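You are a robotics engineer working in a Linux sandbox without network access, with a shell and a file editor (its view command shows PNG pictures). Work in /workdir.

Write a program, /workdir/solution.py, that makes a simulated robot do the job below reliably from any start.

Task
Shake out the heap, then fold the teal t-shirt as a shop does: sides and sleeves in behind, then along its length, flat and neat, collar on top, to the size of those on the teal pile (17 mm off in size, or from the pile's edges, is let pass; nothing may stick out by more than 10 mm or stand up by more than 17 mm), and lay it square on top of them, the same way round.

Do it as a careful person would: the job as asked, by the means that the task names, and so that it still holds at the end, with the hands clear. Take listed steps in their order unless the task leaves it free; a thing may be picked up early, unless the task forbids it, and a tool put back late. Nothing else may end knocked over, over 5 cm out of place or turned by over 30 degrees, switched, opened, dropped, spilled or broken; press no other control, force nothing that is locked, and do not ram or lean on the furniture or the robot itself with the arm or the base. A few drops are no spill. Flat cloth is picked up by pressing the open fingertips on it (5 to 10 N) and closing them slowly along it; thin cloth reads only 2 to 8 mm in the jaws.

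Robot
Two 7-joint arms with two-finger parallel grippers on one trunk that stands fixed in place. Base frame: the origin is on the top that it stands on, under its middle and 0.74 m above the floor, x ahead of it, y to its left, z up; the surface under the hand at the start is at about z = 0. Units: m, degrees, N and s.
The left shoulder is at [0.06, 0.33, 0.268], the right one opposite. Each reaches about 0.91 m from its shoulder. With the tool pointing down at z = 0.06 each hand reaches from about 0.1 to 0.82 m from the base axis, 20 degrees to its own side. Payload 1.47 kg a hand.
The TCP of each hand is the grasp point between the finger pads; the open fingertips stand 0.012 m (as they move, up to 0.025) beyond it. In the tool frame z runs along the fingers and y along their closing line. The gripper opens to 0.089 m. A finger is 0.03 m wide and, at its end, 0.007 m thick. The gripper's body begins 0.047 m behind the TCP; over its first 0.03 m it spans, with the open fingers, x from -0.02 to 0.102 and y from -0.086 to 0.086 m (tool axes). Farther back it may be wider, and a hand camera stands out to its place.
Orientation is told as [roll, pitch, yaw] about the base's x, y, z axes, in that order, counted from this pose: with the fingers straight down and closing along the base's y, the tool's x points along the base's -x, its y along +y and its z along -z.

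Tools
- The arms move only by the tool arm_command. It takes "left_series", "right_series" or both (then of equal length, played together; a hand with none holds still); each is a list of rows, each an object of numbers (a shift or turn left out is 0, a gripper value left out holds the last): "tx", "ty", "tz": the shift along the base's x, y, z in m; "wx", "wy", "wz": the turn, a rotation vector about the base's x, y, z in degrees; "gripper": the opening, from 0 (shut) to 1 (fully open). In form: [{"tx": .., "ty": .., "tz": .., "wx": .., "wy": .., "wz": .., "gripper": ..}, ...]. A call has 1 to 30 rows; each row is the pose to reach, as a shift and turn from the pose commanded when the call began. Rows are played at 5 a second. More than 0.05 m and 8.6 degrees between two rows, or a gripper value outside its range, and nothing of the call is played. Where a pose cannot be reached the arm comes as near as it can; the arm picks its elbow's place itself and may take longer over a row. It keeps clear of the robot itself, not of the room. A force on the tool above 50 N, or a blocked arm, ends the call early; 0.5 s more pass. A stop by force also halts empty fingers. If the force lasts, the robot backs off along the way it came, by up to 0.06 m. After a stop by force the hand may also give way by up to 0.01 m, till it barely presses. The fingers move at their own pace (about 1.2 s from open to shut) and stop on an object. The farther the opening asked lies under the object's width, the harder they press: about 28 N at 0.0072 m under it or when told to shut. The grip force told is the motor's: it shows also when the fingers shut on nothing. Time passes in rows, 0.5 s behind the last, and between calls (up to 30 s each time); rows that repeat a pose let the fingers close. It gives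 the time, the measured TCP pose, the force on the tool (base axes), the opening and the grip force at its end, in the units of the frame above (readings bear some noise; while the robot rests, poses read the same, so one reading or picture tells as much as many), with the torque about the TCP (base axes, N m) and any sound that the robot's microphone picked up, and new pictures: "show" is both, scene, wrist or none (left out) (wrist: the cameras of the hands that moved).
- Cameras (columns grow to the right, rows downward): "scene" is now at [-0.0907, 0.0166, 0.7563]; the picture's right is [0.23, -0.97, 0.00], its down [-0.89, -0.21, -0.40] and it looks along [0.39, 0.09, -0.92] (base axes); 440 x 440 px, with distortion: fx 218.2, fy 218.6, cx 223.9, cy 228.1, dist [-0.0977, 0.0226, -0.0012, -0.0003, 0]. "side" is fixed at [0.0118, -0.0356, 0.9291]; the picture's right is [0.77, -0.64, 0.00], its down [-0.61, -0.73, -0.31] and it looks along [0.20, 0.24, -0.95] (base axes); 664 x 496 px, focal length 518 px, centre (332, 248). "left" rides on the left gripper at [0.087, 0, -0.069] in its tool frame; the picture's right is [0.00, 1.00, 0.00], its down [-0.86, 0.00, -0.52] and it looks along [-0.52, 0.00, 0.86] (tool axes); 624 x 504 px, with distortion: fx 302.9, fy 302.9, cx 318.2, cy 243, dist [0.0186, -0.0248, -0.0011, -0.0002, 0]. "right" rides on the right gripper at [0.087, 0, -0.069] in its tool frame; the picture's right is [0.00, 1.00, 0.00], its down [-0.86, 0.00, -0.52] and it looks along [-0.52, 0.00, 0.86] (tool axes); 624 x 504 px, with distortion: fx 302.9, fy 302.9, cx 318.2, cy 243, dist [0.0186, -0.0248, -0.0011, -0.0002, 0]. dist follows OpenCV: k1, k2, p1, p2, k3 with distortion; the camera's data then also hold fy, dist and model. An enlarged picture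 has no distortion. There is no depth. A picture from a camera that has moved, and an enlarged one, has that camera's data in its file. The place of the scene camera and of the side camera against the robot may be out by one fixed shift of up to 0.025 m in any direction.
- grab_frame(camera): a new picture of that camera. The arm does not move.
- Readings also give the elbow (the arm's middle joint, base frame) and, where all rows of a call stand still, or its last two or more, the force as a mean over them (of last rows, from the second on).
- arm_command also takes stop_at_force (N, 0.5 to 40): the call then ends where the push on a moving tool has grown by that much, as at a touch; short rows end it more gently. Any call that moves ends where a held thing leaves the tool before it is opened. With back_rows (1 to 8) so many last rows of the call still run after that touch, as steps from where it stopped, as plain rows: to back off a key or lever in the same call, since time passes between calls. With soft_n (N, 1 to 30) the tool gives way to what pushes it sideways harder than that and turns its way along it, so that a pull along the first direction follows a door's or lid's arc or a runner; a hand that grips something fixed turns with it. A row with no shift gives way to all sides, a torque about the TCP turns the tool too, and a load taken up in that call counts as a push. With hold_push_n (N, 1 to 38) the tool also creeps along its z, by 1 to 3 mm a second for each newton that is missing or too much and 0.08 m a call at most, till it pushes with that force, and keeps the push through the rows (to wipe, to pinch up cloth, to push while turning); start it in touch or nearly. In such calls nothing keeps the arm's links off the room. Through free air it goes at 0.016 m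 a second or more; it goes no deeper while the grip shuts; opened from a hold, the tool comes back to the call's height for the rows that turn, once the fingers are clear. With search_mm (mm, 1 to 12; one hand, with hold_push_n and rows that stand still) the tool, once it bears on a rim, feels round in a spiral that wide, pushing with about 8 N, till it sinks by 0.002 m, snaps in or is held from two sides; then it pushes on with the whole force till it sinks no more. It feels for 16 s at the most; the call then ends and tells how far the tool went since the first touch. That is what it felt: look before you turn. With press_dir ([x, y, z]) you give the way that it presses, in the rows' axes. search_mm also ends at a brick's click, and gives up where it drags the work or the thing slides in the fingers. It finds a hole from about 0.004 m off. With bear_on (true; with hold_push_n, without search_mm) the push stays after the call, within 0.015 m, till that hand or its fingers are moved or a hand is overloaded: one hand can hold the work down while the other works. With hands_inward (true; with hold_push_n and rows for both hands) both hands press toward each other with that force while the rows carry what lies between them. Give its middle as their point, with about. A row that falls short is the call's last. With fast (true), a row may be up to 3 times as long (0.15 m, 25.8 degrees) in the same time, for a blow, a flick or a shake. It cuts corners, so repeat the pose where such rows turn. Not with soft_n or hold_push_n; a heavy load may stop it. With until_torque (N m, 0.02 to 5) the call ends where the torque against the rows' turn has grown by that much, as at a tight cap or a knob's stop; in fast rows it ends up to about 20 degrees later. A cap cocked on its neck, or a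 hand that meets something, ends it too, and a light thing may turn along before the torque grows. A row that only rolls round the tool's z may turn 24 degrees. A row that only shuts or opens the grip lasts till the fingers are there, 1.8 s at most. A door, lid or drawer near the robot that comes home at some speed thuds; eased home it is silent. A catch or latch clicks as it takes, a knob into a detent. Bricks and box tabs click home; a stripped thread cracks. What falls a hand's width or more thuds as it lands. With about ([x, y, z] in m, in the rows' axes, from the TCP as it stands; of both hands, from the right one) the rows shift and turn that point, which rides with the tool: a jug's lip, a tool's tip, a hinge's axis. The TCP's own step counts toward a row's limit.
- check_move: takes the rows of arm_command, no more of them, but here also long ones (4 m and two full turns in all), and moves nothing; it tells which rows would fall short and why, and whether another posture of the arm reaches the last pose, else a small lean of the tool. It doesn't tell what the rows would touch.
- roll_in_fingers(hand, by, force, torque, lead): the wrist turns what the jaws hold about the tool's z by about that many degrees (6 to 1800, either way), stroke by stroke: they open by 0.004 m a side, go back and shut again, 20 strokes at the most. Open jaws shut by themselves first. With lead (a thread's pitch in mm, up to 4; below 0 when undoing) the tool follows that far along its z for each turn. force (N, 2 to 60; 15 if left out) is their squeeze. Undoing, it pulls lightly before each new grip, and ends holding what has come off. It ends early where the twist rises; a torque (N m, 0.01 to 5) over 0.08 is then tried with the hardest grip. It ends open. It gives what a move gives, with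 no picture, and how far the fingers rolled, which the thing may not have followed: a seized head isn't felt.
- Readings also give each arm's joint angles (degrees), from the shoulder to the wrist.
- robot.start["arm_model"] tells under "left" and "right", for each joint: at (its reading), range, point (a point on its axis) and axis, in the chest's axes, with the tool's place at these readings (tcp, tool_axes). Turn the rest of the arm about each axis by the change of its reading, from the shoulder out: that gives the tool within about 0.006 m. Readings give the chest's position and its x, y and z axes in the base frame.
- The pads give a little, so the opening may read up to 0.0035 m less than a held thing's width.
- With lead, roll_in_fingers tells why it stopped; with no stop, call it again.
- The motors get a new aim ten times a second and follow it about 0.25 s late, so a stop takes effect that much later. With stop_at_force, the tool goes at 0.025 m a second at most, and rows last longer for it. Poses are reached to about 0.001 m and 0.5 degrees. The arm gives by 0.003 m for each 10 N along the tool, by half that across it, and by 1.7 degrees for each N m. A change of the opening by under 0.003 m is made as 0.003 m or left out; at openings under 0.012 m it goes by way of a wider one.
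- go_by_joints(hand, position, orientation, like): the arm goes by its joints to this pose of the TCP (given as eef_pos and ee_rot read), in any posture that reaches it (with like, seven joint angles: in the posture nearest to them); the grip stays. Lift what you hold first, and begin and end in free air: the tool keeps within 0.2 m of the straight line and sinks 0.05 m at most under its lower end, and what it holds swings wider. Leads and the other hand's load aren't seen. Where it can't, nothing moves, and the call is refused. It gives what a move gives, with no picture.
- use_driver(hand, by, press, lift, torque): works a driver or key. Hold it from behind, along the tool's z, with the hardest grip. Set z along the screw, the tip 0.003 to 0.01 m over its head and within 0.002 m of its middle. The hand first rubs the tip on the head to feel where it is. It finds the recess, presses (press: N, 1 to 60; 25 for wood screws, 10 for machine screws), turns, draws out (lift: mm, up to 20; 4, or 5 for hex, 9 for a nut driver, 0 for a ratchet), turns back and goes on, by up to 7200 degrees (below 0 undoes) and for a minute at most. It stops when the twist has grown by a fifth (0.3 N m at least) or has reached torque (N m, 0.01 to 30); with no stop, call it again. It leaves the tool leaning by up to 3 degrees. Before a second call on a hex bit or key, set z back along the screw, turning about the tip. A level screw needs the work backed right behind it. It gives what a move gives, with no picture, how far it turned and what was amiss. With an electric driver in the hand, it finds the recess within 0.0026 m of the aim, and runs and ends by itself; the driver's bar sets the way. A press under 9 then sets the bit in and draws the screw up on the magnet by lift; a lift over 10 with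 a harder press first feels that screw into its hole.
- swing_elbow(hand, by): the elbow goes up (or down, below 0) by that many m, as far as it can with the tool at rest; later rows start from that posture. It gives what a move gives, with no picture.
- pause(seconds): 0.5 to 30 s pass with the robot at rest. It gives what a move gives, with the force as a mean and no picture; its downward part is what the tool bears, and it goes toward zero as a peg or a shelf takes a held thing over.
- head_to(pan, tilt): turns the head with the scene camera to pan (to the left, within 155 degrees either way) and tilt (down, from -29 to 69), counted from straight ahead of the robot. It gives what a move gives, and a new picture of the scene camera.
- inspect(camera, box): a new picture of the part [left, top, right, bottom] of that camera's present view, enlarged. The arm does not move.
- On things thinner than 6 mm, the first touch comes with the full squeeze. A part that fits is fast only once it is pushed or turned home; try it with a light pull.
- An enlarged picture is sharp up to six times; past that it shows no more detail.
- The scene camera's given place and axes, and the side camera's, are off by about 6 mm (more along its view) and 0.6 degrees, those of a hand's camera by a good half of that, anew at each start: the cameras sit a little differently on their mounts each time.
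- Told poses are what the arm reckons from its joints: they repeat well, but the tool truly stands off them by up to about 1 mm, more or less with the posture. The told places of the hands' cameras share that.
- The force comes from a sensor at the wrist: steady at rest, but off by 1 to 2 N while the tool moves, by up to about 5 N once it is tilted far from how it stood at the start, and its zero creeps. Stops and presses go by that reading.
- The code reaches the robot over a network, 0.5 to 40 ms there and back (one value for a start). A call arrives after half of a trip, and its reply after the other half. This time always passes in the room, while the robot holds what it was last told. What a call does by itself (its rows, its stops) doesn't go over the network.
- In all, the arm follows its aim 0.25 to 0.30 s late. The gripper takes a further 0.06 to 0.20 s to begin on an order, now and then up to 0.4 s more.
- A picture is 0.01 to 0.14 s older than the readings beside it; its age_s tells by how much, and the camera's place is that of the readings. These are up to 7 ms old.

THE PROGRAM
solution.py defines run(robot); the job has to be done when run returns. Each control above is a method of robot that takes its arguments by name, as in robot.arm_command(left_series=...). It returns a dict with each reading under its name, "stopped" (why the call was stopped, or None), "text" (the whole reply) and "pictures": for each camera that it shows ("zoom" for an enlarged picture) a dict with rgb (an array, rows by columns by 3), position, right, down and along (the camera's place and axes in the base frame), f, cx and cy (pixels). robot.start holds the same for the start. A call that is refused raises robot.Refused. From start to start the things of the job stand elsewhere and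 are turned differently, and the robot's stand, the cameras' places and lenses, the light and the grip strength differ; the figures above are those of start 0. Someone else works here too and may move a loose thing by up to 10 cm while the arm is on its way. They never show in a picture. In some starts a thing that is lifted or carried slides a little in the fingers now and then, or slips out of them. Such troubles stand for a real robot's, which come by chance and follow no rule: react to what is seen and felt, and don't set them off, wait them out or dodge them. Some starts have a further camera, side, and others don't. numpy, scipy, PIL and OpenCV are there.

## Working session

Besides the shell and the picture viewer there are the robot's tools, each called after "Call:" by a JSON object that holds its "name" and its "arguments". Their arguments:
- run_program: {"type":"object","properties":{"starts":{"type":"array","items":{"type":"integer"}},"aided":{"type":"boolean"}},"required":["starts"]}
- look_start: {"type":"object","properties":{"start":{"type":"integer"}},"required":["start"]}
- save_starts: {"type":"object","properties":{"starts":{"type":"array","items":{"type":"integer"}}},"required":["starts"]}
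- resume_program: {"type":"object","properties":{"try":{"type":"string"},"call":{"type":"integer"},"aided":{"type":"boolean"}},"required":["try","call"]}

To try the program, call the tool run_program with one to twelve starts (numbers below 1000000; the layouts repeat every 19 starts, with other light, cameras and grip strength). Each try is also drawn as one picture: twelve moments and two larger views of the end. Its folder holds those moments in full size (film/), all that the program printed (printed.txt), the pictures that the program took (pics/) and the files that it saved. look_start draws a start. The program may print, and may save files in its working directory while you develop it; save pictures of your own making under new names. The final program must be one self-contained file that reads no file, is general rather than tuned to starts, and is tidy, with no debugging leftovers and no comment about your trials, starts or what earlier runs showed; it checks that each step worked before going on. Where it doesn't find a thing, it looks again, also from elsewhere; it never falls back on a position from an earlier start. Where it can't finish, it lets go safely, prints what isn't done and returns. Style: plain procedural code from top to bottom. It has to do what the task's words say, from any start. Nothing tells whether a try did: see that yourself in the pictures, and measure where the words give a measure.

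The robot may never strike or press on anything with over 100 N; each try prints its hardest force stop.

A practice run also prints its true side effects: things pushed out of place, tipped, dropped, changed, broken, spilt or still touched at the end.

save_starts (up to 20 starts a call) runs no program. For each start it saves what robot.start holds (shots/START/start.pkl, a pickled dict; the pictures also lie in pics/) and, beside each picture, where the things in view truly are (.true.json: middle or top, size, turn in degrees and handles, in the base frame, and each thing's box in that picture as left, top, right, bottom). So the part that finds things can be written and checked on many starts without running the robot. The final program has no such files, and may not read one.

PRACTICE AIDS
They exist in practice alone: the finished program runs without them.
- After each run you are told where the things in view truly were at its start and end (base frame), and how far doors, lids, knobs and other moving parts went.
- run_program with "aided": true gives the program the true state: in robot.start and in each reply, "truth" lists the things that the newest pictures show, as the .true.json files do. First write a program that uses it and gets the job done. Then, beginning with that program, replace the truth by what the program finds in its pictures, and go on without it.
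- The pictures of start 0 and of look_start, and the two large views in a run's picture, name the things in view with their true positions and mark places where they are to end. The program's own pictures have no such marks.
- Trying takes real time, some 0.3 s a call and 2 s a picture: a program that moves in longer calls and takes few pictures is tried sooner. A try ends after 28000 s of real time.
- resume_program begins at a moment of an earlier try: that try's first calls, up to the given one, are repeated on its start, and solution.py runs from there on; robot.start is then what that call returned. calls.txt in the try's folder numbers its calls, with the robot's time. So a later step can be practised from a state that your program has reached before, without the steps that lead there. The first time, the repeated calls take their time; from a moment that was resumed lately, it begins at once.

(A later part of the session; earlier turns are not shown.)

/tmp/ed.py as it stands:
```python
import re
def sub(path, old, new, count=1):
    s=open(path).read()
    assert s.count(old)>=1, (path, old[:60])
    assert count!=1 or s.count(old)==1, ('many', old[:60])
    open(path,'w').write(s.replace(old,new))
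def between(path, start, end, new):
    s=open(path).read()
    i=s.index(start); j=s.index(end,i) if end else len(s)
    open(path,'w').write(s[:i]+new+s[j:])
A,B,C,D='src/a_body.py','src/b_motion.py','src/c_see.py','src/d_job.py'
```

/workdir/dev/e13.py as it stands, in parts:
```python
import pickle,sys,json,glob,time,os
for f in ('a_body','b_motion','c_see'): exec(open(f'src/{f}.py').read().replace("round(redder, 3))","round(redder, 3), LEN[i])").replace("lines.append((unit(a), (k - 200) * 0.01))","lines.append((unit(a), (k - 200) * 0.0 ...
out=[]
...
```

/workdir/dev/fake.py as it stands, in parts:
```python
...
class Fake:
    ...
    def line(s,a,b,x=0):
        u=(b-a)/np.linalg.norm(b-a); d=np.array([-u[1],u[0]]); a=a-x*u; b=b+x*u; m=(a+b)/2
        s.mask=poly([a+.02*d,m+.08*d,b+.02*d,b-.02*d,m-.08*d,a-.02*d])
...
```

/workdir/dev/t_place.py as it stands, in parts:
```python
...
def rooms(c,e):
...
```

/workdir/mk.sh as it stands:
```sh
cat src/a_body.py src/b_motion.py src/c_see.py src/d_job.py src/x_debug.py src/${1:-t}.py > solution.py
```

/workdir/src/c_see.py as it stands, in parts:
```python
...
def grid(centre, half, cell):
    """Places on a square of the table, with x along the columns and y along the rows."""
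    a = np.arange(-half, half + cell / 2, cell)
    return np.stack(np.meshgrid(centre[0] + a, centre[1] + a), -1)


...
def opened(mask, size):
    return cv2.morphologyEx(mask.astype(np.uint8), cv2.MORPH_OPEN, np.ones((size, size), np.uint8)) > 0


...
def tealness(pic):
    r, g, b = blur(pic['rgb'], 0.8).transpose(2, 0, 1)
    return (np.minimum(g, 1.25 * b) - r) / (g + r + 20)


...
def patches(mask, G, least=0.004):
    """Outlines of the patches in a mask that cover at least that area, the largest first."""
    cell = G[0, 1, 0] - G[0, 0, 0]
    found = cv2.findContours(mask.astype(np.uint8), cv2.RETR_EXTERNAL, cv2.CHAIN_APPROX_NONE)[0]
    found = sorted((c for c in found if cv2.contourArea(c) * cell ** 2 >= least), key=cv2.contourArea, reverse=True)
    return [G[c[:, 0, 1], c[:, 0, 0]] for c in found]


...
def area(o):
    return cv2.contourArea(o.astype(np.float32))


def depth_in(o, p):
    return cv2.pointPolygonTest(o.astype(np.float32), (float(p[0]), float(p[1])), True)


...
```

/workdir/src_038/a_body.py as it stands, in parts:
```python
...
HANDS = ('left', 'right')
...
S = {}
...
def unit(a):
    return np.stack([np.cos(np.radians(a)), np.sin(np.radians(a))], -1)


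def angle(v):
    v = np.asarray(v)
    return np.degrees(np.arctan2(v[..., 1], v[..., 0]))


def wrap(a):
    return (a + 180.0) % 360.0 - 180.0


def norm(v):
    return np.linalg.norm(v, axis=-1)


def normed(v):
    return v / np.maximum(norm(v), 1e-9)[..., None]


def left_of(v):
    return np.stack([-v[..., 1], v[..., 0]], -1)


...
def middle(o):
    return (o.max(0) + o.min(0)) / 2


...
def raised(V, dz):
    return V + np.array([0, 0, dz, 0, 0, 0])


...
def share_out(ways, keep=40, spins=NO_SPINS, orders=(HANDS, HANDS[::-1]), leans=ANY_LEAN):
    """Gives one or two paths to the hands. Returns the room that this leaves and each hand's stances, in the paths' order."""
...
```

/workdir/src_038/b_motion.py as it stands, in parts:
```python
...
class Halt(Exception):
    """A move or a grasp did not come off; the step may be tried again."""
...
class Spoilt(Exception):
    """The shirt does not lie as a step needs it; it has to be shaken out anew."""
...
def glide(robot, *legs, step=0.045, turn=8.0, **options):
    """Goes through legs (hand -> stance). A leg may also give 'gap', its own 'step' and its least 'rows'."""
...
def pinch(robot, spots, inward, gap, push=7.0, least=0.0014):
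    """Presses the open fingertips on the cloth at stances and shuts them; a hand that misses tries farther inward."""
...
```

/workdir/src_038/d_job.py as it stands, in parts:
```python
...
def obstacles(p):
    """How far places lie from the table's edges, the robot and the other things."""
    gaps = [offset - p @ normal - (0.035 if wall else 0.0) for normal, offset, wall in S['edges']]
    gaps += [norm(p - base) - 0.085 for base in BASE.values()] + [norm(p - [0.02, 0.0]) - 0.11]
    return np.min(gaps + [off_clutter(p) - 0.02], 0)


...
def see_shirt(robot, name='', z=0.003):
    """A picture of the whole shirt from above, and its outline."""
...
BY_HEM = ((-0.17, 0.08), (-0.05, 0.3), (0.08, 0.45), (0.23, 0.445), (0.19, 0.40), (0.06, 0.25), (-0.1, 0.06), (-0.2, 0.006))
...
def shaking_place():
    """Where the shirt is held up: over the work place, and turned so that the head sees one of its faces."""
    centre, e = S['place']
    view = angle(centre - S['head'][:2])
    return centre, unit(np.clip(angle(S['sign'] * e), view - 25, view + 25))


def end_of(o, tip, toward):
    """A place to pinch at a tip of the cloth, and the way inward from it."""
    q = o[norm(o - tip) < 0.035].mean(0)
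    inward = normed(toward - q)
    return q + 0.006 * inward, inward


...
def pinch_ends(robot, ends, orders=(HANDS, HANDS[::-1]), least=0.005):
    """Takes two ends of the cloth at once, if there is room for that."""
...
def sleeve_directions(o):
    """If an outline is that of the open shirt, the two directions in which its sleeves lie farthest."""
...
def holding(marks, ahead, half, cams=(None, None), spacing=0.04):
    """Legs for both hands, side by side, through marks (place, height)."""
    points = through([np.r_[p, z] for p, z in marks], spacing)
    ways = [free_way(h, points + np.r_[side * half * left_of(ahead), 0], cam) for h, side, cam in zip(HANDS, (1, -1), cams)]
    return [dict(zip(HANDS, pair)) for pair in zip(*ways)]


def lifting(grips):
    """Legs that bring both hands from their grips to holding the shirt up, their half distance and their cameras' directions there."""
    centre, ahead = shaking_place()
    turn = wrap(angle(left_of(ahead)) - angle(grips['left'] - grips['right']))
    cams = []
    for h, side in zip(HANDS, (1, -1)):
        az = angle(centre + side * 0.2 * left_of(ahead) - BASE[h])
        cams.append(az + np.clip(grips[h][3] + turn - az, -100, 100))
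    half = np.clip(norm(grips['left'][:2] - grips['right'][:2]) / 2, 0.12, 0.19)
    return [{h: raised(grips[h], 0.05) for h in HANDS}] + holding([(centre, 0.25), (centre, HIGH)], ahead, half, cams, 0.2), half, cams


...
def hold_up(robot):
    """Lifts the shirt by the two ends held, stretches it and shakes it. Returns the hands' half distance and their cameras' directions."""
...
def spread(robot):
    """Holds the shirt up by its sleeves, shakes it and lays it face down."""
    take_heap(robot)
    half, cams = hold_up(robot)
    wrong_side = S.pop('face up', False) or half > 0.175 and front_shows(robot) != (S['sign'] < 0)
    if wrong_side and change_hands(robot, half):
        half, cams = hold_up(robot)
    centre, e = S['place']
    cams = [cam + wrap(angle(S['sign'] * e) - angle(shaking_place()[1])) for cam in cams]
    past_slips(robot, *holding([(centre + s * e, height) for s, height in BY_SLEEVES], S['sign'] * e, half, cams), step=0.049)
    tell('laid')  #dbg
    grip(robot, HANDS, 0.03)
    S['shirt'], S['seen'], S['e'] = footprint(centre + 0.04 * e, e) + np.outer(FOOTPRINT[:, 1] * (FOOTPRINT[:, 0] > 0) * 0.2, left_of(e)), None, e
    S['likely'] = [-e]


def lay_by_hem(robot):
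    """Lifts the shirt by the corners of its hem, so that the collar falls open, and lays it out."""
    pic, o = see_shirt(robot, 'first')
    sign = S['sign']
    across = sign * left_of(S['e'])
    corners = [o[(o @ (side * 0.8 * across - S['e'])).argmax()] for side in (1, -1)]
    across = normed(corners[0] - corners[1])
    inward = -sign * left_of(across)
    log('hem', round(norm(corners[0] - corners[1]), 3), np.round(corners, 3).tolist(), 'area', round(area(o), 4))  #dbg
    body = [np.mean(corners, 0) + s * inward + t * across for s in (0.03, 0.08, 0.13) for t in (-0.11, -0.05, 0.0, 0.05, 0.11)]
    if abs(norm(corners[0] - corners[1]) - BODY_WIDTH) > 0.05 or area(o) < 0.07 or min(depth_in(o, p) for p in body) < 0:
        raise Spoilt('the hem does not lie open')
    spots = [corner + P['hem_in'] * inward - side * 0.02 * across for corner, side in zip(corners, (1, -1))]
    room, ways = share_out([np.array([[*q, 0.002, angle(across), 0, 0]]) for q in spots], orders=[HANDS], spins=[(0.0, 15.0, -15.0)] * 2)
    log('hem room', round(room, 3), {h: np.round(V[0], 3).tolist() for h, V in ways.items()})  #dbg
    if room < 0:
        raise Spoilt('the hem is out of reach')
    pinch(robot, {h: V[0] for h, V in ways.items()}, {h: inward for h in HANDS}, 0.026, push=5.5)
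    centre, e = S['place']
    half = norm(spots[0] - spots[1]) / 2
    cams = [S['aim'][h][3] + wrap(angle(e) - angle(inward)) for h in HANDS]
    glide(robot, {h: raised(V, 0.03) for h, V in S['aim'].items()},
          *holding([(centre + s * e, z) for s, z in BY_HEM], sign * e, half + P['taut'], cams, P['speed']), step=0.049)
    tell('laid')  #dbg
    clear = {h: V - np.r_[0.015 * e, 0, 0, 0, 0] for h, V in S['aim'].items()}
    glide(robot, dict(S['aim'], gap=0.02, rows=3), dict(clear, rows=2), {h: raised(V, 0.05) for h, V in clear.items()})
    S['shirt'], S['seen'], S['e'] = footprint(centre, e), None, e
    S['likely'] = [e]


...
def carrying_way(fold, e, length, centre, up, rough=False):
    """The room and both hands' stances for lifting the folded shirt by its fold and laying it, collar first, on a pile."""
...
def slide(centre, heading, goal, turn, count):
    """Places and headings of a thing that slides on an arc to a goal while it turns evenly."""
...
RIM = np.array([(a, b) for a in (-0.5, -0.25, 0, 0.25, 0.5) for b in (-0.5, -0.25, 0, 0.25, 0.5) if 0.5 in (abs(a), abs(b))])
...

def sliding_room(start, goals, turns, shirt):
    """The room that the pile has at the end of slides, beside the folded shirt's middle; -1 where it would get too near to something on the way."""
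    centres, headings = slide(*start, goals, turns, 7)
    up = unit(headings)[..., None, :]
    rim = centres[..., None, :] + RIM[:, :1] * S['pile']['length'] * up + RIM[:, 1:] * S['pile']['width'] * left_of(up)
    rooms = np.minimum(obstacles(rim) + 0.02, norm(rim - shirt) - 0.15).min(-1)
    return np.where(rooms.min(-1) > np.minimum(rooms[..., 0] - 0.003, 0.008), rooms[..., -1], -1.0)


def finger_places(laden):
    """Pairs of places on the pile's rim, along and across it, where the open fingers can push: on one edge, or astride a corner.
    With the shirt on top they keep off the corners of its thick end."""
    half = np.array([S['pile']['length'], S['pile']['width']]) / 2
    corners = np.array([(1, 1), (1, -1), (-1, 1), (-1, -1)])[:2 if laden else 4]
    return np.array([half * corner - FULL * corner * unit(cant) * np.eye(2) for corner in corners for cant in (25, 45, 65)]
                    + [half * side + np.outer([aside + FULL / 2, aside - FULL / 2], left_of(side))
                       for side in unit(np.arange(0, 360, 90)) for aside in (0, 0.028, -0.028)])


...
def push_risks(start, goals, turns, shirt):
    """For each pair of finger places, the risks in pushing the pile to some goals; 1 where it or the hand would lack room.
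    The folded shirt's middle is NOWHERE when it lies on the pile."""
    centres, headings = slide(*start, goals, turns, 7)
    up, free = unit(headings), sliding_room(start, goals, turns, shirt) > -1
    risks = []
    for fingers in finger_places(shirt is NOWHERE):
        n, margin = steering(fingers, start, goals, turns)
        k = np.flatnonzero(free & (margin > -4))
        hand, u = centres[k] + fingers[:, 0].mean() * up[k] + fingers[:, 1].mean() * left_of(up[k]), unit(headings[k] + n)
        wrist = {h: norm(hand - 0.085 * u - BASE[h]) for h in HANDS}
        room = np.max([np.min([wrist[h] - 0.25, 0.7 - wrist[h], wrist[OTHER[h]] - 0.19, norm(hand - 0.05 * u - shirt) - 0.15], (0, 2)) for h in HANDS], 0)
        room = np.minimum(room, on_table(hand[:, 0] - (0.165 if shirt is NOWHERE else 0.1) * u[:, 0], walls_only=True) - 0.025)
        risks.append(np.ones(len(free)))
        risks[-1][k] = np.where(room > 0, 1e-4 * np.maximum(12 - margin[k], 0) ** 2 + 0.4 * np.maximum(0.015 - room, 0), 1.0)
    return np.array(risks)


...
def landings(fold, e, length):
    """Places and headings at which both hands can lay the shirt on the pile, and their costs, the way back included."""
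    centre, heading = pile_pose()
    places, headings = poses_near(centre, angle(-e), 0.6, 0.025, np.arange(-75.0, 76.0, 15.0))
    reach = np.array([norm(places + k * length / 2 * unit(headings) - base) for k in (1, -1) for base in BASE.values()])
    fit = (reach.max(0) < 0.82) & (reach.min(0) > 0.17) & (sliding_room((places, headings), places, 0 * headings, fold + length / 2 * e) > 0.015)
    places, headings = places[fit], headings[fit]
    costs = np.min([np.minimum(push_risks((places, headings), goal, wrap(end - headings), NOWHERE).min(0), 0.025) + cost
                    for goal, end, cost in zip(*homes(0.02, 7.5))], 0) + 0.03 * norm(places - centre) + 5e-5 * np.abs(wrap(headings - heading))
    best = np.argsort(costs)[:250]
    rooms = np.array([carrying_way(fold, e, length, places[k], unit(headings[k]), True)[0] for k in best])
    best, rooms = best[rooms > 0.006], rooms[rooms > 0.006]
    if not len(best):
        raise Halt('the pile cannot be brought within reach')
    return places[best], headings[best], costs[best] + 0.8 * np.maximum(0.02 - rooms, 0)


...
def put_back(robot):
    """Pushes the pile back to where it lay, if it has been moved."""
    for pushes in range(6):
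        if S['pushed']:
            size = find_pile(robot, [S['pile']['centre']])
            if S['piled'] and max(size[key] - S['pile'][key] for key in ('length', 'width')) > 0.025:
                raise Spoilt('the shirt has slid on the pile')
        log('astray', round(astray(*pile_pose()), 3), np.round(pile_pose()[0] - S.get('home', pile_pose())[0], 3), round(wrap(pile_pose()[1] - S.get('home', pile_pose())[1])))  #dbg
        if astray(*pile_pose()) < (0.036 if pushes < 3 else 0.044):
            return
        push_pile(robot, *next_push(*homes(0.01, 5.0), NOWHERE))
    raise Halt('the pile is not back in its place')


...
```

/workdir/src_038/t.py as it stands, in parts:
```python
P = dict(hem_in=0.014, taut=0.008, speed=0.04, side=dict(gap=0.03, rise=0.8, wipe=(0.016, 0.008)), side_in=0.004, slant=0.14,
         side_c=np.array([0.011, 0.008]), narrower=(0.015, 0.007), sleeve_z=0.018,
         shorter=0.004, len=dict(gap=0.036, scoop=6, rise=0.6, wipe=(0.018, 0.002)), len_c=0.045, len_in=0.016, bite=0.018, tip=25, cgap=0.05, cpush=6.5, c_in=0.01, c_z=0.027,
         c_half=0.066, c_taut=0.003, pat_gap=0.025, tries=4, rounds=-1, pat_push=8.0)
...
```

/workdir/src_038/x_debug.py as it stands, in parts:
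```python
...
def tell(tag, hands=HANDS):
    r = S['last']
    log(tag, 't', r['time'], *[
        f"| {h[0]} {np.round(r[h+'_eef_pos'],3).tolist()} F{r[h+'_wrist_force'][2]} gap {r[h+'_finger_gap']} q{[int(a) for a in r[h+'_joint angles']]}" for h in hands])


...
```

View /tmp/a.png

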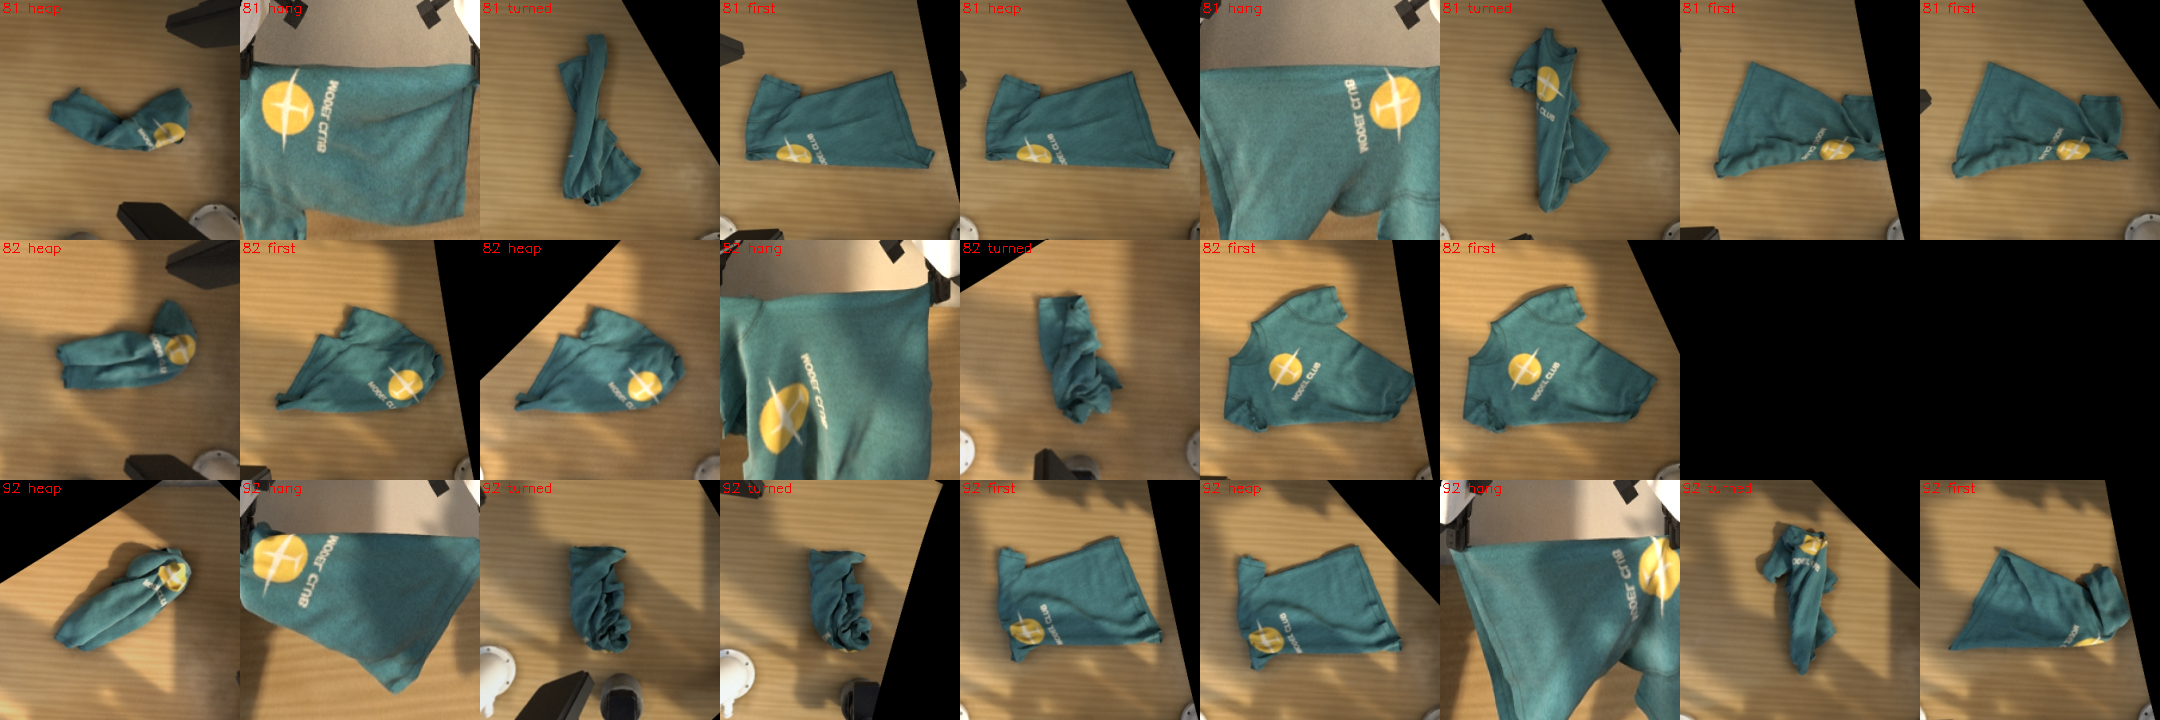

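```bash
cd /workdir
cat > dev/e14.py <<'E'
import sys,glob,re
for f in ('a_body','b_motion','c_see'): exec(open(f'src/{f}.py').read())
BODY_WIDTH=0.32
def load(f):
    im=cv2.imread(f); rgb=np.swapaxes(im[::-1,::-1,::-1],0,1)
    G=grid([0,0],0.3,0.002)
    o=patches(opened(tealness(dict(rgb=np.ascontiguousarray(rgb)))>0.06,3),G)
    o=sorted(o,key=lambda o:norm(middle(o)))[0]
    return im,o
exec(open('/tmp/hem.py').read())
fs=[f for f in sorted(glob.glob('runs/03[1-9]_start*/m*_*.png')) if re.search(sys.argv[1],f)]
res=[]
for f in fs:
    try: im,o=load(f)
    except Exception as ex: continue
    mis,corners,inward=hem_of(o,unit(0))
    px=lambda p:(int((0.3-p[1])/0.002),int((0.3-p[0])/0.002))
    im=np.clip(im*min(2.0,125/np.median(im.max(2))),0,255).astype('u1').copy()
    cv2.line(im,px(corners[0]),px(corners[1]),(0,0,255),2)
    cv2.putText(im,f'{f.split("/")[1][1:3]}:{f.split("start")[1].split("/")[0]} {f[-9:-4]} {mis:.3f}',(2,22),0,.7,(0,0,255),2)
    res.append((mis,cv2.resize(im,(170,170),interpolation=cv2.INTER_AREA)))
res.sort(key=lambda r:-r[0]); print(len(res),np.round([r[0] for r in res],3))
ims=[r[1] for r in res[:int(sys.argv[2])]]
while len(ims)%10: ims.append(ims[0]*0)
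cv2.imwrite('/tmp/a.png',np.vstack([np.hstack(ims[i:i+10]) for i in range(0,len(ims),10)]))
E
cat > /tmp/hem.py <<'E'
def hem_of(o, e):
    """The stretch of an outline that is most like the hem: its misfit, its two corners and the way inward from it."""
    options = []
    for turn in np.arange(-180.0, 180.0, 15.0):
        u = unit(angle(e) + turn)
        a, b = (o[(o @ (side * 0.8 * left_of(u) - u)).argmax()] for side in (1, -1))
        inward = -left_of(normed(a - b))
        bent = np.mean([abs(depth_in(o, p)) for p in np.linspace(a, b, 9)])
        sides = [np.mean([abs(depth_in(o, p + s * inward)) for s in (0.04, 0.08, 0.12, 0.16)]) for p in (a, b)]
        options.append((0.5 * abs(norm(a - b) - BODY_WIDTH) + 2 * bent + min(sides) + 0.3 * max(sides) + 2e-5 * abs(turn), (a, b), inward))
    return min(options, key=lambda option: option[0])
E
python3 dev/e14.py first 40
```

```text
70 [0.113 0.083 0.076 0.068 0.062 0.061 0.061 0.059 0.051 0.051 0.045 0.041
 0.04  0.039 0.039 0.039 0.036 0.035 0.033 0.032 0.032 0.032 0.032 0.031
 0.03  0.03  0.03  0.03  0.029 0.029 0.028 0.027 0.027 0.026 0.026 0.026
 0.024 0.024 0.022 0.022 0.022 0.021 0.021 0.021 0.02  0.02  0.02  0.02
 0.02  0.019 0.018 0.018 0.016 0.016 0.016 0.016 0.016 0.016 0.015 0.015
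 0.015 0.015 0.015 0.015 0.015 0.015 0.015 0.014 0.014 0.013]
```

View /tmp/a.png

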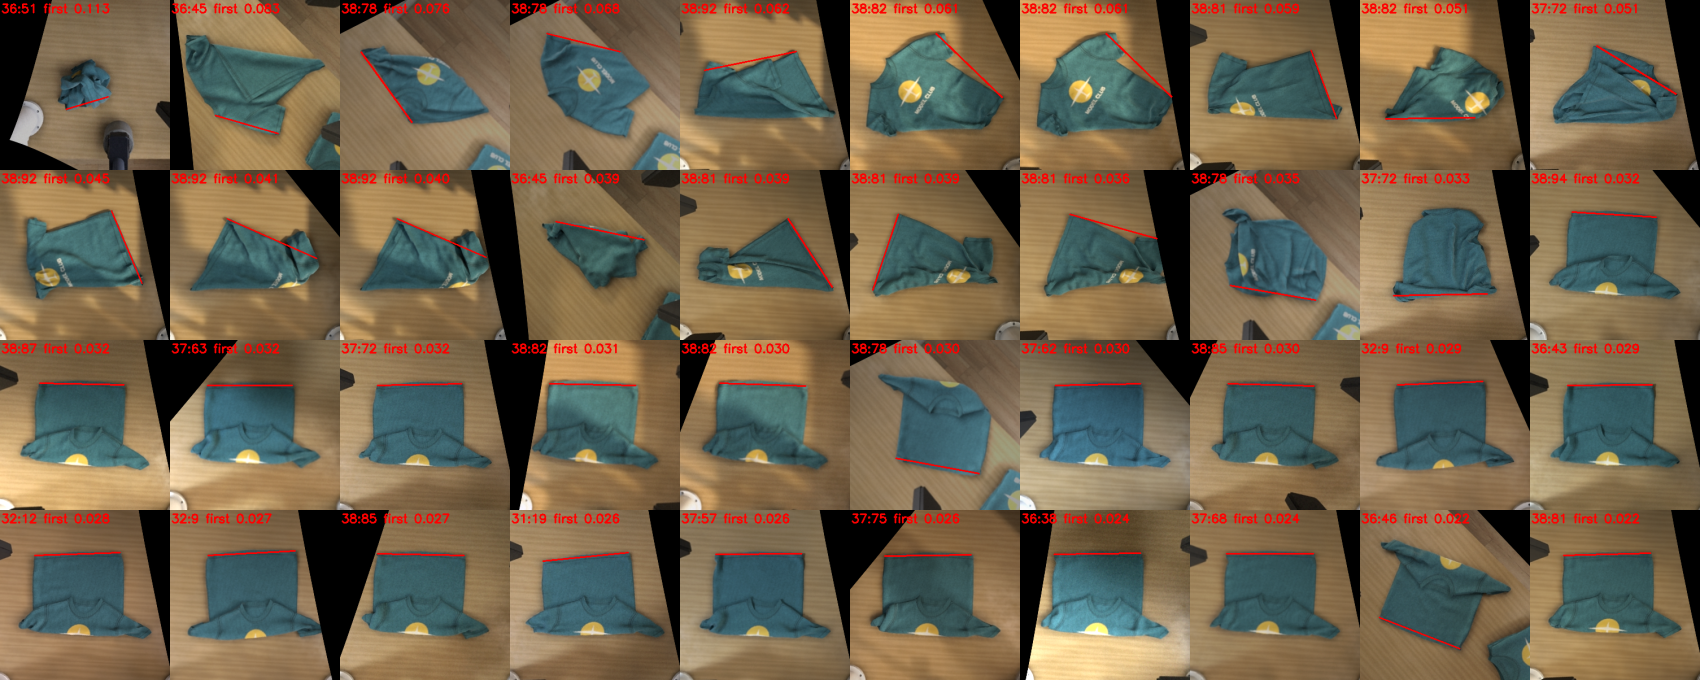

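```bash
cd /workdir && cat > /tmp/hem.py <<'E'
def hem_of(o, e):
    """The stretch of an outline that is most like the hem: its misfit, its two corners and the way inward from it."""
    options = []
    for turn in np.arange(-180.0, 180.0, 15.0):
        u = unit(angle(e) + turn)
        a, b = (o[(o @ (side * 0.8 * left_of(u) - u)).argmax()] for side in (1, -1))
        inward = -left_of(normed(a - b))
        bent = np.mean([abs(depth_in(o, p)) for p in np.linspace(a, b, 9)]) + 0.5 * ((a - o) @ inward).max()
        sides = [np.mean([abs(depth_in(o, p + s * inward)) for s in (0.04, 0.08, 0.12, 0.16)]) for p in (a, b)]
        misfit = 0.5 * max(abs(norm(a - b) - BODY_WIDTH + 0.02) - 0.02, 0) + 2 * bent + min(sides) + 0.3 * max(sides)
        options.append((misfit + 2e-5 * abs(turn), (a, b), inward))
    return min(options, key=lambda option: option[0])
E
python3 dev/e14.py 'first' 30
```

```text
70 [0.109 0.075 0.073 0.073 0.072 0.067 0.064 0.064 0.059 0.055 0.051 0.051
 0.046 0.035 0.034 0.034 0.033 0.032 0.032 0.032 0.031 0.031 0.03  0.03
 0.03  0.03  0.03  0.029 0.029 0.028 0.028 0.028 0.027 0.027 0.027 0.027
 0.026 0.026 0.026 0.026 0.026 0.024 0.024 0.024 0.024 0.024 0.023 0.023
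 0.022 0.022 0.022 0.022 0.022 0.02  0.019 0.019 0.019 0.019 0.019 0.018
 0.018 0.018 0.017 0.017 0.016 0.016 0.016 0.013 0.01  0.01 ]
```

View /tmp/a.png

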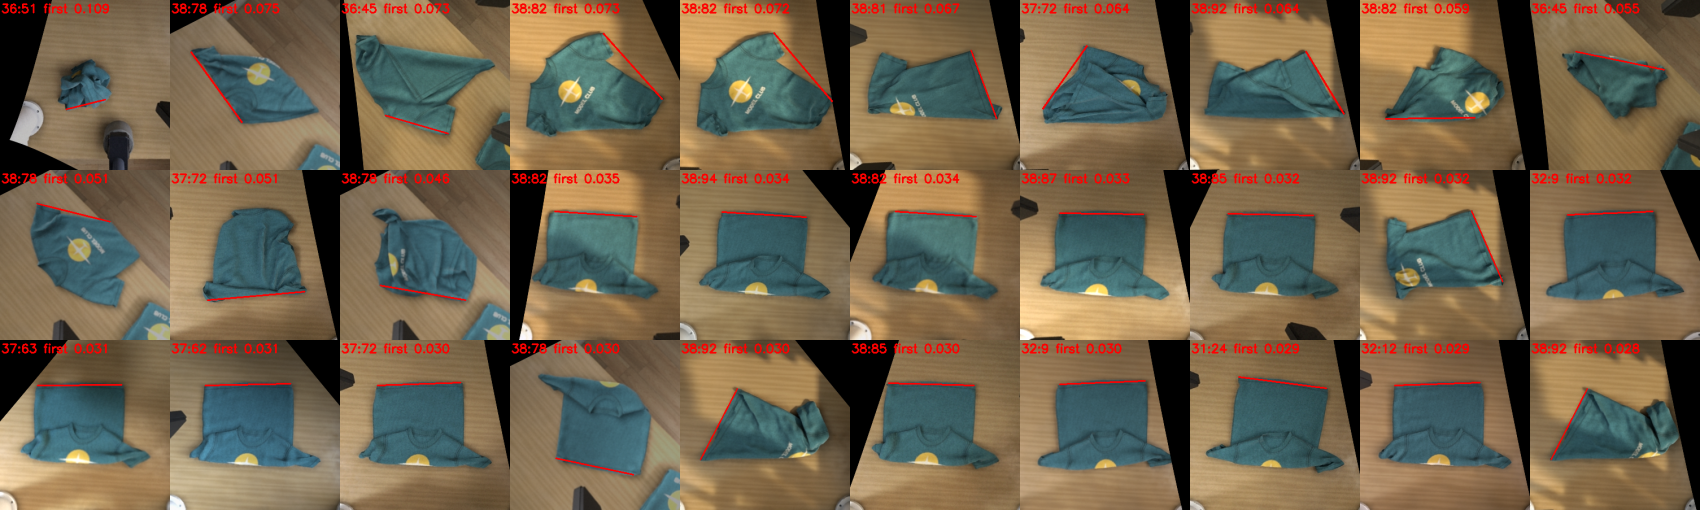

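```bash
cd /workdir && cat > /tmp/e15.py <<'E'
import sys,glob,re
for f in ('a_body','b_motion','c_see','d_job'): exec(open(f'src/{f}.py').read())
out=[]
def log(*a): out.append(a[1])
def load(f):
    im=cv2.imread(f); rgb=np.swapaxes(im[::-1,::-1,::-1],0,1)
    G=grid([0,0],0.3,0.002)
    o=patches(opened(tealness(dict(rgb=np.ascontiguousarray(rgb)))>0.06,3),G)
    return im,sorted(o,key=lambda o:norm(middle(o)))[0]
for pat in ('open','first'):
    out.clear(); names=[]
    for f in sorted(glob.glob(f'runs/03[6-9]_start*/m*_{pat}.png')):
        sleeve_directions(load(f)[1]+[0.4,0.2]); names.append(f.split('start')[1].split('/')[0])
    print(pat,sorted(zip(map(float,out),names))[::2 if pat=='first' else 1])
E
python3 /tmp/e15.py; sed -n '/^def pinch(/,/^def viewpoint/p' src/b_motion.py
```

```text
open [(0.006, '38'), (0.006, '57'), (0.006, '62'), (0.007, '52'), (0.007, '92'), (0.008, '39'), (0.008, '43'), (0.008, '46'), (0.008, '60'), (0.008, '64'), (0.008, '67'), (0.008, '70'), (0.008, '77'), (0.008, '79'), (0.008, '85'), (0.008, '87'), (0.009, '41'), (0.009, '42'), (0.009, '48'), (0.009, '63'), (0.009, '68'), (0.009, '81'), (0.009, '93'), (0.01, '45'), (0.01, '45'), (0.01, '72'), (0.01, '82'), (0.01, '94'), (0.012, '75'), (0.025, '78'), (0.025, '78'), (0.025, '78'), (0.071, '45')]
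first [(0.027, '45'), (0.03, '45'), (0.032, '82'), (0.033, '79'), (0.035, '64'), (0.035, '93'), (0.037, '42'), (0.037, '57'), (0.038, '41'), (0.038, '72'), (0.038, '92'), (0.039, '43'), (0.039, '68'), (0.039, '78'), (0.039, '85'), (0.04, '72'), (0.041, '45'), (0.041, '48'), (0.041, '60'), (0.041, '70'), (0.041, '82'), (0.045, '92'), (0.046, '78'), (0.049, '81'), (0.052, '81'), (0.053, '81'), (0.058, '92'), (0.062, '82'), (0.08, '45')]
def pinch(robot, spots, inward, gap, push=7.0, least=0.0014):
    """Presses the open fingertips on the cloth at stances and shuts them; a hand that misses tries farther inward."""
    travel(robot, {h: raised(V, HOVER) for h, V in spots.items()}, gap)
    S['seen'] = None
    for _ in range(3):
        press(robot, spots, push)
        grip(robot, spots, 0.0)
        tell('pinched', list(spots))  #dbg
        spots = {h: V + np.r_[0.004 * inward[h], 0, 0, 0, 0] for h, V in spots.items() if opening(h) < least}
        if not spots:
            return
        gap, push = gap + 0.008, push + 1.0
        glide(robot, dict({h: raised(S['aim'][h], 0.006) for h in spots}, gap=0.012, rows=2),
              dict({h: raised(V, 0.03) for h, V in spots.items()}, gap=gap, rows=3))
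    raise Halt('the fingers did not get hold of the cloth')
```

```bash
cd /workdir && python3 - <<'E'
exec(open('/tmp/ed.py').read())
between(D,"def lay_by_hem(robot):","    tell('laid')  #dbg\n    clear =",'''def hem_of(o, e):
    """The stretch of an outline that is most like the hem, other than the edge toward e: its misfit, its corners and the way inward from it."""
    options = []
    for turn in np.arange(-120.0, 121.0, 15.0):
        u = unit(angle(e) + turn)
        a, b = (o[(o @ (side * 0.8 * left_of(u) - u)).argmax()] for side in (1, -1))
        inward = -left_of(normed(a - b))
        bent = np.mean([abs(depth_in(o, p)) for p in np.linspace(a, b, 9)]) + 0.5 * ((a - o) @ inward).max()
        sides = [np.mean([abs(depth_in(o, p + s * inward)) for s in (0.04, 0.08, 0.12, 0.16)]) for p in (a, b)]
        misfit = 0.5 * max(abs(norm(a - b) - BODY_WIDTH + 0.02) - 0.02, 0) + 2 * bent + min(sides) + 0.3 * max(sides)
        options.append((misfit + 2e-5 * abs(turn), (a, b), inward))
    return min(options, key=lambda option: option[0])


def lay_by_hem(robot):
    """Lifts the shirt by the corners of its hem, so that the collar falls open, and lays it out."""
    _, o = see_shirt(robot, 'first')
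    (centre, e), sign = S['place'], S['sign']
    misfit, corners, inward = hem_of(o, e)
    log('hem', round(misfit, 3), round(norm(corners[0] - corners[1]), 3), np.round(corners, 3).tolist(), round(wrap(angle(inward) - angle(e))), 'area', round(area(o), 4))  #dbg
    if misfit > 0.07 or area(o) < 0.045:
        raise Spoilt('the hem does not lie open')
    corners, across = corners[::sign], sign * left_of(inward)
    spots = [corner + P['hem_in'] * inward - side * 0.02 * across for corner, side in zip(corners, (1, -1))]
    room, ways = share_out([np.array([[*q, 0.002, angle(across), 0, 0]]) for q in spots], orders=[HANDS], spins=[(0.0, 15.0, -15.0)] * 2)
    log('hem room', round(room, 3), {h: np.round(V[0], 3).tolist() for h, V in ways.items()})  #dbg
    if room > 0 and inward @ e > 0.87 and misfit < 0.045:
        pinch(robot, {h: V[0] for h, V in ways.items()}, {h: inward for h in HANDS}, 0.026, push=5.5)
        half, cams = norm(spots[0] - spots[1]) / 2 + P['taut'], [S['aim'][h][3] for h in HANDS]
        legs, marks, turn = [{h: raised(V, 0.03) for h, V in S['aim'].items()}], BY_HEM, angle(e) - angle(inward)
    elif pinch_ends(robot, [end_of(o, corner, np.mean(corners, 0) + 0.15 * inward) for corner in corners]):
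        half, cams = hold_up(robot)
        legs, marks, turn = [], BY_HEM[2:], angle(sign * e) - angle(shaking_place()[1])
    else:
        raise Spoilt('the hem is out of reach')
    glide(robot, *legs, *holding([(centre + s * e, z) for s, z in marks], sign * e, half, np.add(cams, wrap(turn)), P['speed']), step=0.049)
''')
sub(D,"np.clip(norm(grips['left'][:2] - grips['right'][:2]) / 2, 0.12, 0.19)","np.clip(norm(grips['left'][:2] - grips['right'][:2]) / 2 - 0.015, 0.11, 0.19)")
between(D,"def sliding_room(","def finger_places",'''def sliding_rooms(start, goals, turns, shirt):
    """The room that the pile has at the stages of some slides, from the things around it and from the folded shirt's middle."""
    centres, headings = slide(*start, goals, turns, 9)
    up = unit(headings)[..., None, :]
    rim = centres[..., None, :] + RIM[:, :1] * S['pile']['length'] * up + RIM[:, 1:] * S['pile']['width'] * left_of(up)
    return np.minimum(obstacles(rim) + 0.02, norm(rim - shirt) - 0.15).min(-1)


''')
sub(D,'''    With the shirt on top they keep off the corners of its thick end."""''','''    With the shirt on top they keep off the corners of its thick end, and stand evenly about the others."""''')
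sub(D,"for corner in corners for cant in (25, 45, 65)]","for corner in corners for cant in ((45,) if laden else (25, 45, 65))]")
sub(D,"    up, free = unit(headings), sliding_room(start, goals, turns, shirt) > -1\n","""    up, rooms = unit(headings), sliding_rooms(start, goals, turns, shirt)
    free = rooms.min(-1) > np.minimum(rooms[:, 0] - 0.003, 0.008)
    brushing = 0.5 * np.maximum(0.028 - rooms[:, 2:].min(-1), 0)
""")
sub(D,"+ 0.4 * np.maximum(0.015 - room, 0), 1.0)","+ 0.4 * np.maximum(0.015 - room, 0) + brushing[k], 1.0)")
sub(D,"(sliding_room((places, headings), places, 0 * headings, fold + length / 2 * e) > 0.015)","(sliding_rooms((places, headings), places, 0 * headings, fold + length / 2 * e)[:, 0] > 0.015)")
sub(D,"for key in ('length', 'width')) > 0.025:","for key in ('length', 'width')) > 0.05:")
E
sh mk.sh; cat dev/e5.py; timeout 550 python3 dev/e5.py 0 3 5 6 9 10 11 12 2>&1 | cut -c1-170
```

```text
import numpy as np, pickle, sys, time
g={}; exec(open('/workdir/solution.py').read(),g); globals().update(g); g['log']=lambda *a:0
np.set_printoptions(precision=3,suppress=True)
EA=[(unit(a),o,w) for a,o,w in ((0.,.72,'back'),(180.,.08,False),(-90.,.46,'end'))]
EB=[(unit(a),o,w) for a,o,w in ((45,1.05,'end'),(135,.41,'back'),(-135,.35,False),(-45,.4,False))]
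PILES={0:((.129,.545),-15),3:((.089,.508),-5),9:((.147,.539),19),10:((.14,.526),-6),11:((.098,.528),-27),12:((.135,.53),0),14:((.134,.551),-4),15:((.132,.504),6),16:((.104,.534),31),5:((.044,.517),0),6:((.094,.557),-8),13:((.097,.555),16),17:((.198,.565),2),18:((.119,.527),-28),
 1:((.264,-.012),154),2:((.222,-.096),149),4:((.273,-.025),145),7:((.219,-.092),155),8:((.258,-.039),120)}
def setup(k):
    c,a=PILES[k]; A=c[1]>.3; S.pop('home',0)
    S['edges']=EA if A else EB; S['sign']=-1 if A else 1; S['piled']=S['pushed']=False; S['last']=dict(time=0)
    S['pile']=dict(centre=np.array(c),up=unit(float(a)),length=.229,width=.189,top=.034)
    S['clutter']=norm(ROOM-[.28,.79])-.08 if A else np.ones(ROOM.shape[:2])
    return (np.array([.41,0]),unit(180.)) if A else (np.array([.49,.272]),unit(-10.))
if __name__=='__main__':
  g['log']=lambda *a:print('   ',*a[:-1]) if a[0]=='push' else 0
  for k in map(int,sys.argv[1:]):
    fold,e=setup(k); t=time.time(); c,a=pile_pose(); print(k,c,round(a))
    def push(robot,h,way):
        S.setdefault('home',pile_pose()); S['pile'].update(centre=S['plan'][0],up=unit(S['plan'][1]))
    g['push_pile']=push; goals=None
    for _ in range(4):
        r=carrying_way(fold,e,.214,S['pile']['centre'],S['pile']['up'])[0]
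        if r>.004: break
        goals=goals or landings(fold,e,.214); push(0,*next_push(*goals,fold+.107*e))
    t2=time.time(); S['piled']=True; put_back(None)
    print('    carry %.3f'%r,goals and len(goals[0]),'astray %.3f'%astray(*pile_pose()),'%.1fs %.1fs'%(t2-t,time.time()-t2))
0 [0.129 0.545] -15
    push left room 0.023 risk 0.0241  [0.454 0.245] -45 fingers [-0.096  0.054] [-25.   9.]
    push left room 0.029 risk 0.0047  [0.129 0.545] -15 fingers [0.114 0.   ] [-180.    7.]
    carry 0.015 55 astray 0.000 3.8s 1.4s
3 [0.089 0.508] -5
    push left room 0.005 risk 0.0366  [0.539 0.183] -75 fingers [-0.114  0.028] [-0. 11.]
    push left room 0.045 risk 0.0291  [0.514 0.258] -60 fingers [0.114 0.028] [-180.   14.]
    push left room 0.037 risk 0.0303  [0.539 0.183] -75 fingers [-0.114  0.028] [-0. 16.]
    push left room 0.045 risk 0.0291  [0.514 0.258] -60 fingers [0.114 0.028] [-180.   14.]
    push left room 0.012 risk 0.006  [0.089 0.518] -5 fingers [0.114 0.   ] [-180.   14.]
    carry 0.002 51 astray 0.010 6.0s 0.8s
5 [0.044 0.517] 0
    push left room 0.011 risk 0.0337  [0.544 0.192] -75 fingers [-0.114  0.028] [-0. 10.]
    push left room 0.062 risk 0.032  [0.544 0.167] -75 fingers [-0.096  0.054] [-25.   8.]
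    push left room 0.041 risk 0.0288  [0.469 0.267] -45 fingers [0.114 0.028] [-180.   13.]
    push left room 0.01 risk 0.0087  [0.044 0.527] 0 fingers [0.114 0.   ] [-180.   11.]
    carry 0.014 43 astray 0.010 4.9s 1.3s
6 [0.094 0.557] -8
    push left room 0.026 risk 0.026  [0.469 0.257] -45 fingers [-0.096  0.054] [-25.   9.]
    push left room 0.013 risk 0.0045  [0.094 0.557] -8 fingers [ 0.114 -0.028] [-180.    8.]
    carry 0.019 59 astray 0.000 3.5s 1.2s
9 [0.147 0.539] 19
    push left room 0.028 risk 0.0197  [0.447 0.339] -15 fingers [-0.074  0.076] [-65.  15.]
    push left room 0.027 risk 0.0052  [0.147 0.549] 19 fingers [ 0.083 -0.063] [135.  16.]
    carry 0.020 69 astray 0.010 3.4s 1.0s
10 [0.14  0.526] -6
    push left room 0.02 risk 0.0257  [0.465 0.276] -45 fingers [-0.096  0.054] [-25.  10.]
    push left room 0.04 risk 0.0041  [0.14  0.526] -6 fingers [0.114 0.   ] [-180.    8.]
    carry 0.011 63 astray 0.000 3.3s 1.2s
11 [0.098 0.528] -27
    push left room 0.007 risk 0.0331  [0.473 0.228] -60 fingers [-0.114  0.028] [-0.  7.]
    push left room 0.008 risk 0.0031  [0.098 0.528] -27 fingers [0.114 0.028] [-180.   15.]
    carry 0.014 57 astray 0.000 3.1s 1.1s
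12 [0.135 0.53 ] 0
    push left room 0.024 risk 0.0253  [0.485 0.23 ] -60 fingers [-0.096  0.054] [-25.  11.]
    push left room 0.047 risk 0.0036  [0.135 0.53 ] 0 fingers [0.114 0.   ] [-180.    9.]
    carry 0.014 59 astray 0.000 3.3s 0.9s
```

```bash
cd /workdir && python3 - <<'E'
exec(open('/tmp/ed.py').read())
sub(D,"""    rooms = np.array([carrying_way(fold, e, length, places[k], unit(headings[k]), True)[0] for k in best])
    best, rooms = best[rooms > 0.006], rooms[rooms > 0.006]
    if not len(best):
        raise Halt('the pile cannot be brought within reach')
""","""    for rough in (True, False):
        rooms = np.array([carrying_way(fold, e, length, places[k], unit(headings[k]), rough)[0] for k in best])
        best, rooms = best[rooms > 0.007], rooms[rooms > 0.007]
        if not len(best):
            raise Halt('the pile cannot be brought within reach')
""")
E
sh mk.sh; timeout 550 python3 dev/e5.py 0 3 5 6 9 10 11 12 13 14 15 16 17 18 1 2 4 7 8 2>&1 | cut -c1-170
```

```text
0 [0.129 0.545] -15
    push left room 0.023 risk 0.0241  [0.454 0.245] -45 fingers [-0.096  0.054] [-25.   9.]
    push left room 0.029 risk 0.0047  [0.129 0.545] -15 fingers [0.114 0.   ] [-180.    7.]
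    carry 0.015 47 astray 0.000 9.9s 1.4s
3 [0.089 0.508] -5
    push left room 0.009 risk 0.0393  [0.464 0.258] -45 fingers [-0.096  0.054] [-25.   6.]
    push left room 0.01 risk 0.0082  [0.099 0.518] -10 fingers [0.114 0.   ] [-180.   12.]
    carry 0.014 40 astray 0.016 10.1s 1.3s
5 [0.044 0.517] 0
    push left room 0.018 risk 0.0398  [0.494 0.217] -60 fingers [-0.096  0.054] [-25.   3.]
    push left room 0.013 risk 0.0037  [0.044 0.517] 0 fingers [0.114 0.028] [-180.   10.]
    carry 0.009 30 astray 0.000 8.1s 1.0s
6 [0.094 0.557] -8
    push left room 0.026 risk 0.0223  [0.469 0.257] -45 fingers [-0.096  0.054] [-25.   9.]
    push left room 0.013 risk 0.0045  [0.094 0.557] -8 fingers [ 0.114 -0.028] [-180.    8.]
    carry 0.019 49 astray 0.000 10.7s 1.4s
9 [0.147 0.539] 19
    push left room 0.008 risk 0.0198  [0.447 0.339] -15 fingers [-0.083  0.063] [-45.  17.]
    push left room 0.027 risk 0.0052  [0.147 0.549] 19 fingers [ 0.083 -0.063] [135.  16.]
    carry 0.020 55 astray 0.010 11.6s 1.1s
10 [0.14  0.526] -6
    push left room 0.011 risk 0.025  [0.465 0.226] -45 fingers [-0.096  0.054] [-25.  15.]
    push left room 0.027 risk 0.0088  [0.14  0.526] -16 fingers [0.114 0.   ] [-180.    8.]
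    carry 0.019 49 astray 0.015 11.6s 1.4s
11 [0.098 0.528] -27
    push left room 0.007 risk 0.0331  [0.473 0.228] -60 fingers [-0.114  0.028] [-0.  7.]
    push left room 0.008 risk 0.0031  [0.098 0.528] -27 fingers [0.114 0.028] [-180.   15.]
    carry 0.014 48 astray 0.000 10.7s 1.3s
12 [0.135 0.53 ] 0
    push left room 0.024 risk 0.0253  [0.485 0.23 ] -60 fingers [-0.096  0.054] [-25.  11.]
    push left room 0.047 risk 0.0036  [0.135 0.53 ] 0 fingers [0.114 0.   ] [-180.    9.]
    carry 0.014 51 astray 0.000 11.3s 1.0s
13 [0.097 0.555] 16
    push left room 0.026 risk 0.0238  [0.472 0.305] -30 fingers [-0.083  0.063] [-45.  17.]
    push left room 0.007 risk 0.007  [0.097 0.555] 21 fingers [ 0.083 -0.063] [135.   8.]
    carry 0.021 54 astray 0.007 11.1s 1.0s
14 [0.134 0.551] -4
    push left room 0.02 risk 0.0213  [0.459 0.326] -15 fingers [-0.083  0.063] [-45.  11.]
    push left room 0.01 risk 0.0076  [0.144 0.551] 6 fingers [ 0.083 -0.063] [135.  12.]
    carry 0.023 53 astray 0.018 10.8s 1.0s
15 [0.132 0.504] 6
    push left room 0.008 risk 0.0328  [0.482 0.229] -60 fingers [-0.096  0.054] [-25.  12.]
    push left room 0.034 risk 0.0082  [0.132 0.514] -4 fingers [0.114 0.   ] [-180.   13.]
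    carry 0.014 44 astray 0.018 8.8s 1.0s
16 [0.104 0.534] 31
    push left room 0.02 risk 0.0284  [0.479 0.284] -30 fingers [-0.074  0.076] [-65.  16.]
    push left room 0.018 risk 0.0111  [0.104 0.554] 26 fingers [ 0.083 -0.063] [135.  11.]
    carry 0.020 57 astray 0.021 9.8s 0.9s
17 [0.198 0.565] 2
    push left room 0.034 risk 0.0122  [0.398 0.315] -15 fingers [-0.074  0.076] [-65.  18.]
    push left room 0.035 risk 0.0018  [0.198 0.565] 2 fingers [ 0.083 -0.063] [135.  18.]
    carry 0.022 56 astray 0.000 9.7s 0.9s
18 [0.119 0.527] -28
    push left room 0.012 risk 0.0305  [0.494 0.227] -60 fingers [-0.114  0.028] [-0.  6.]
    push left room 0.012 risk 0.0027  [0.119 0.527] -28 fingers [0.114 0.028] [-180.   15.]
    carry 0.009 49 astray 0.000 9.1s 0.8s
1 [ 0.264 -0.012] 154
    carry 0.025 None astray 0.000 0.3s 0.0s
2 [ 0.222 -0.096] 149
    carry 0.025 None astray 0.000 0.3s 0.0s
4 [ 0.273 -0.025] 145
    carry 0.025 None astray 0.000 0.4s 0.0s
7 [ 0.219 -0.092] 155
    carry 0.025 None astray 0.000 0.3s 0.0s
8 [ 0.258 -0.039] 120
    carry 0.024 None astray 0.000 0.3s 0.0s
```

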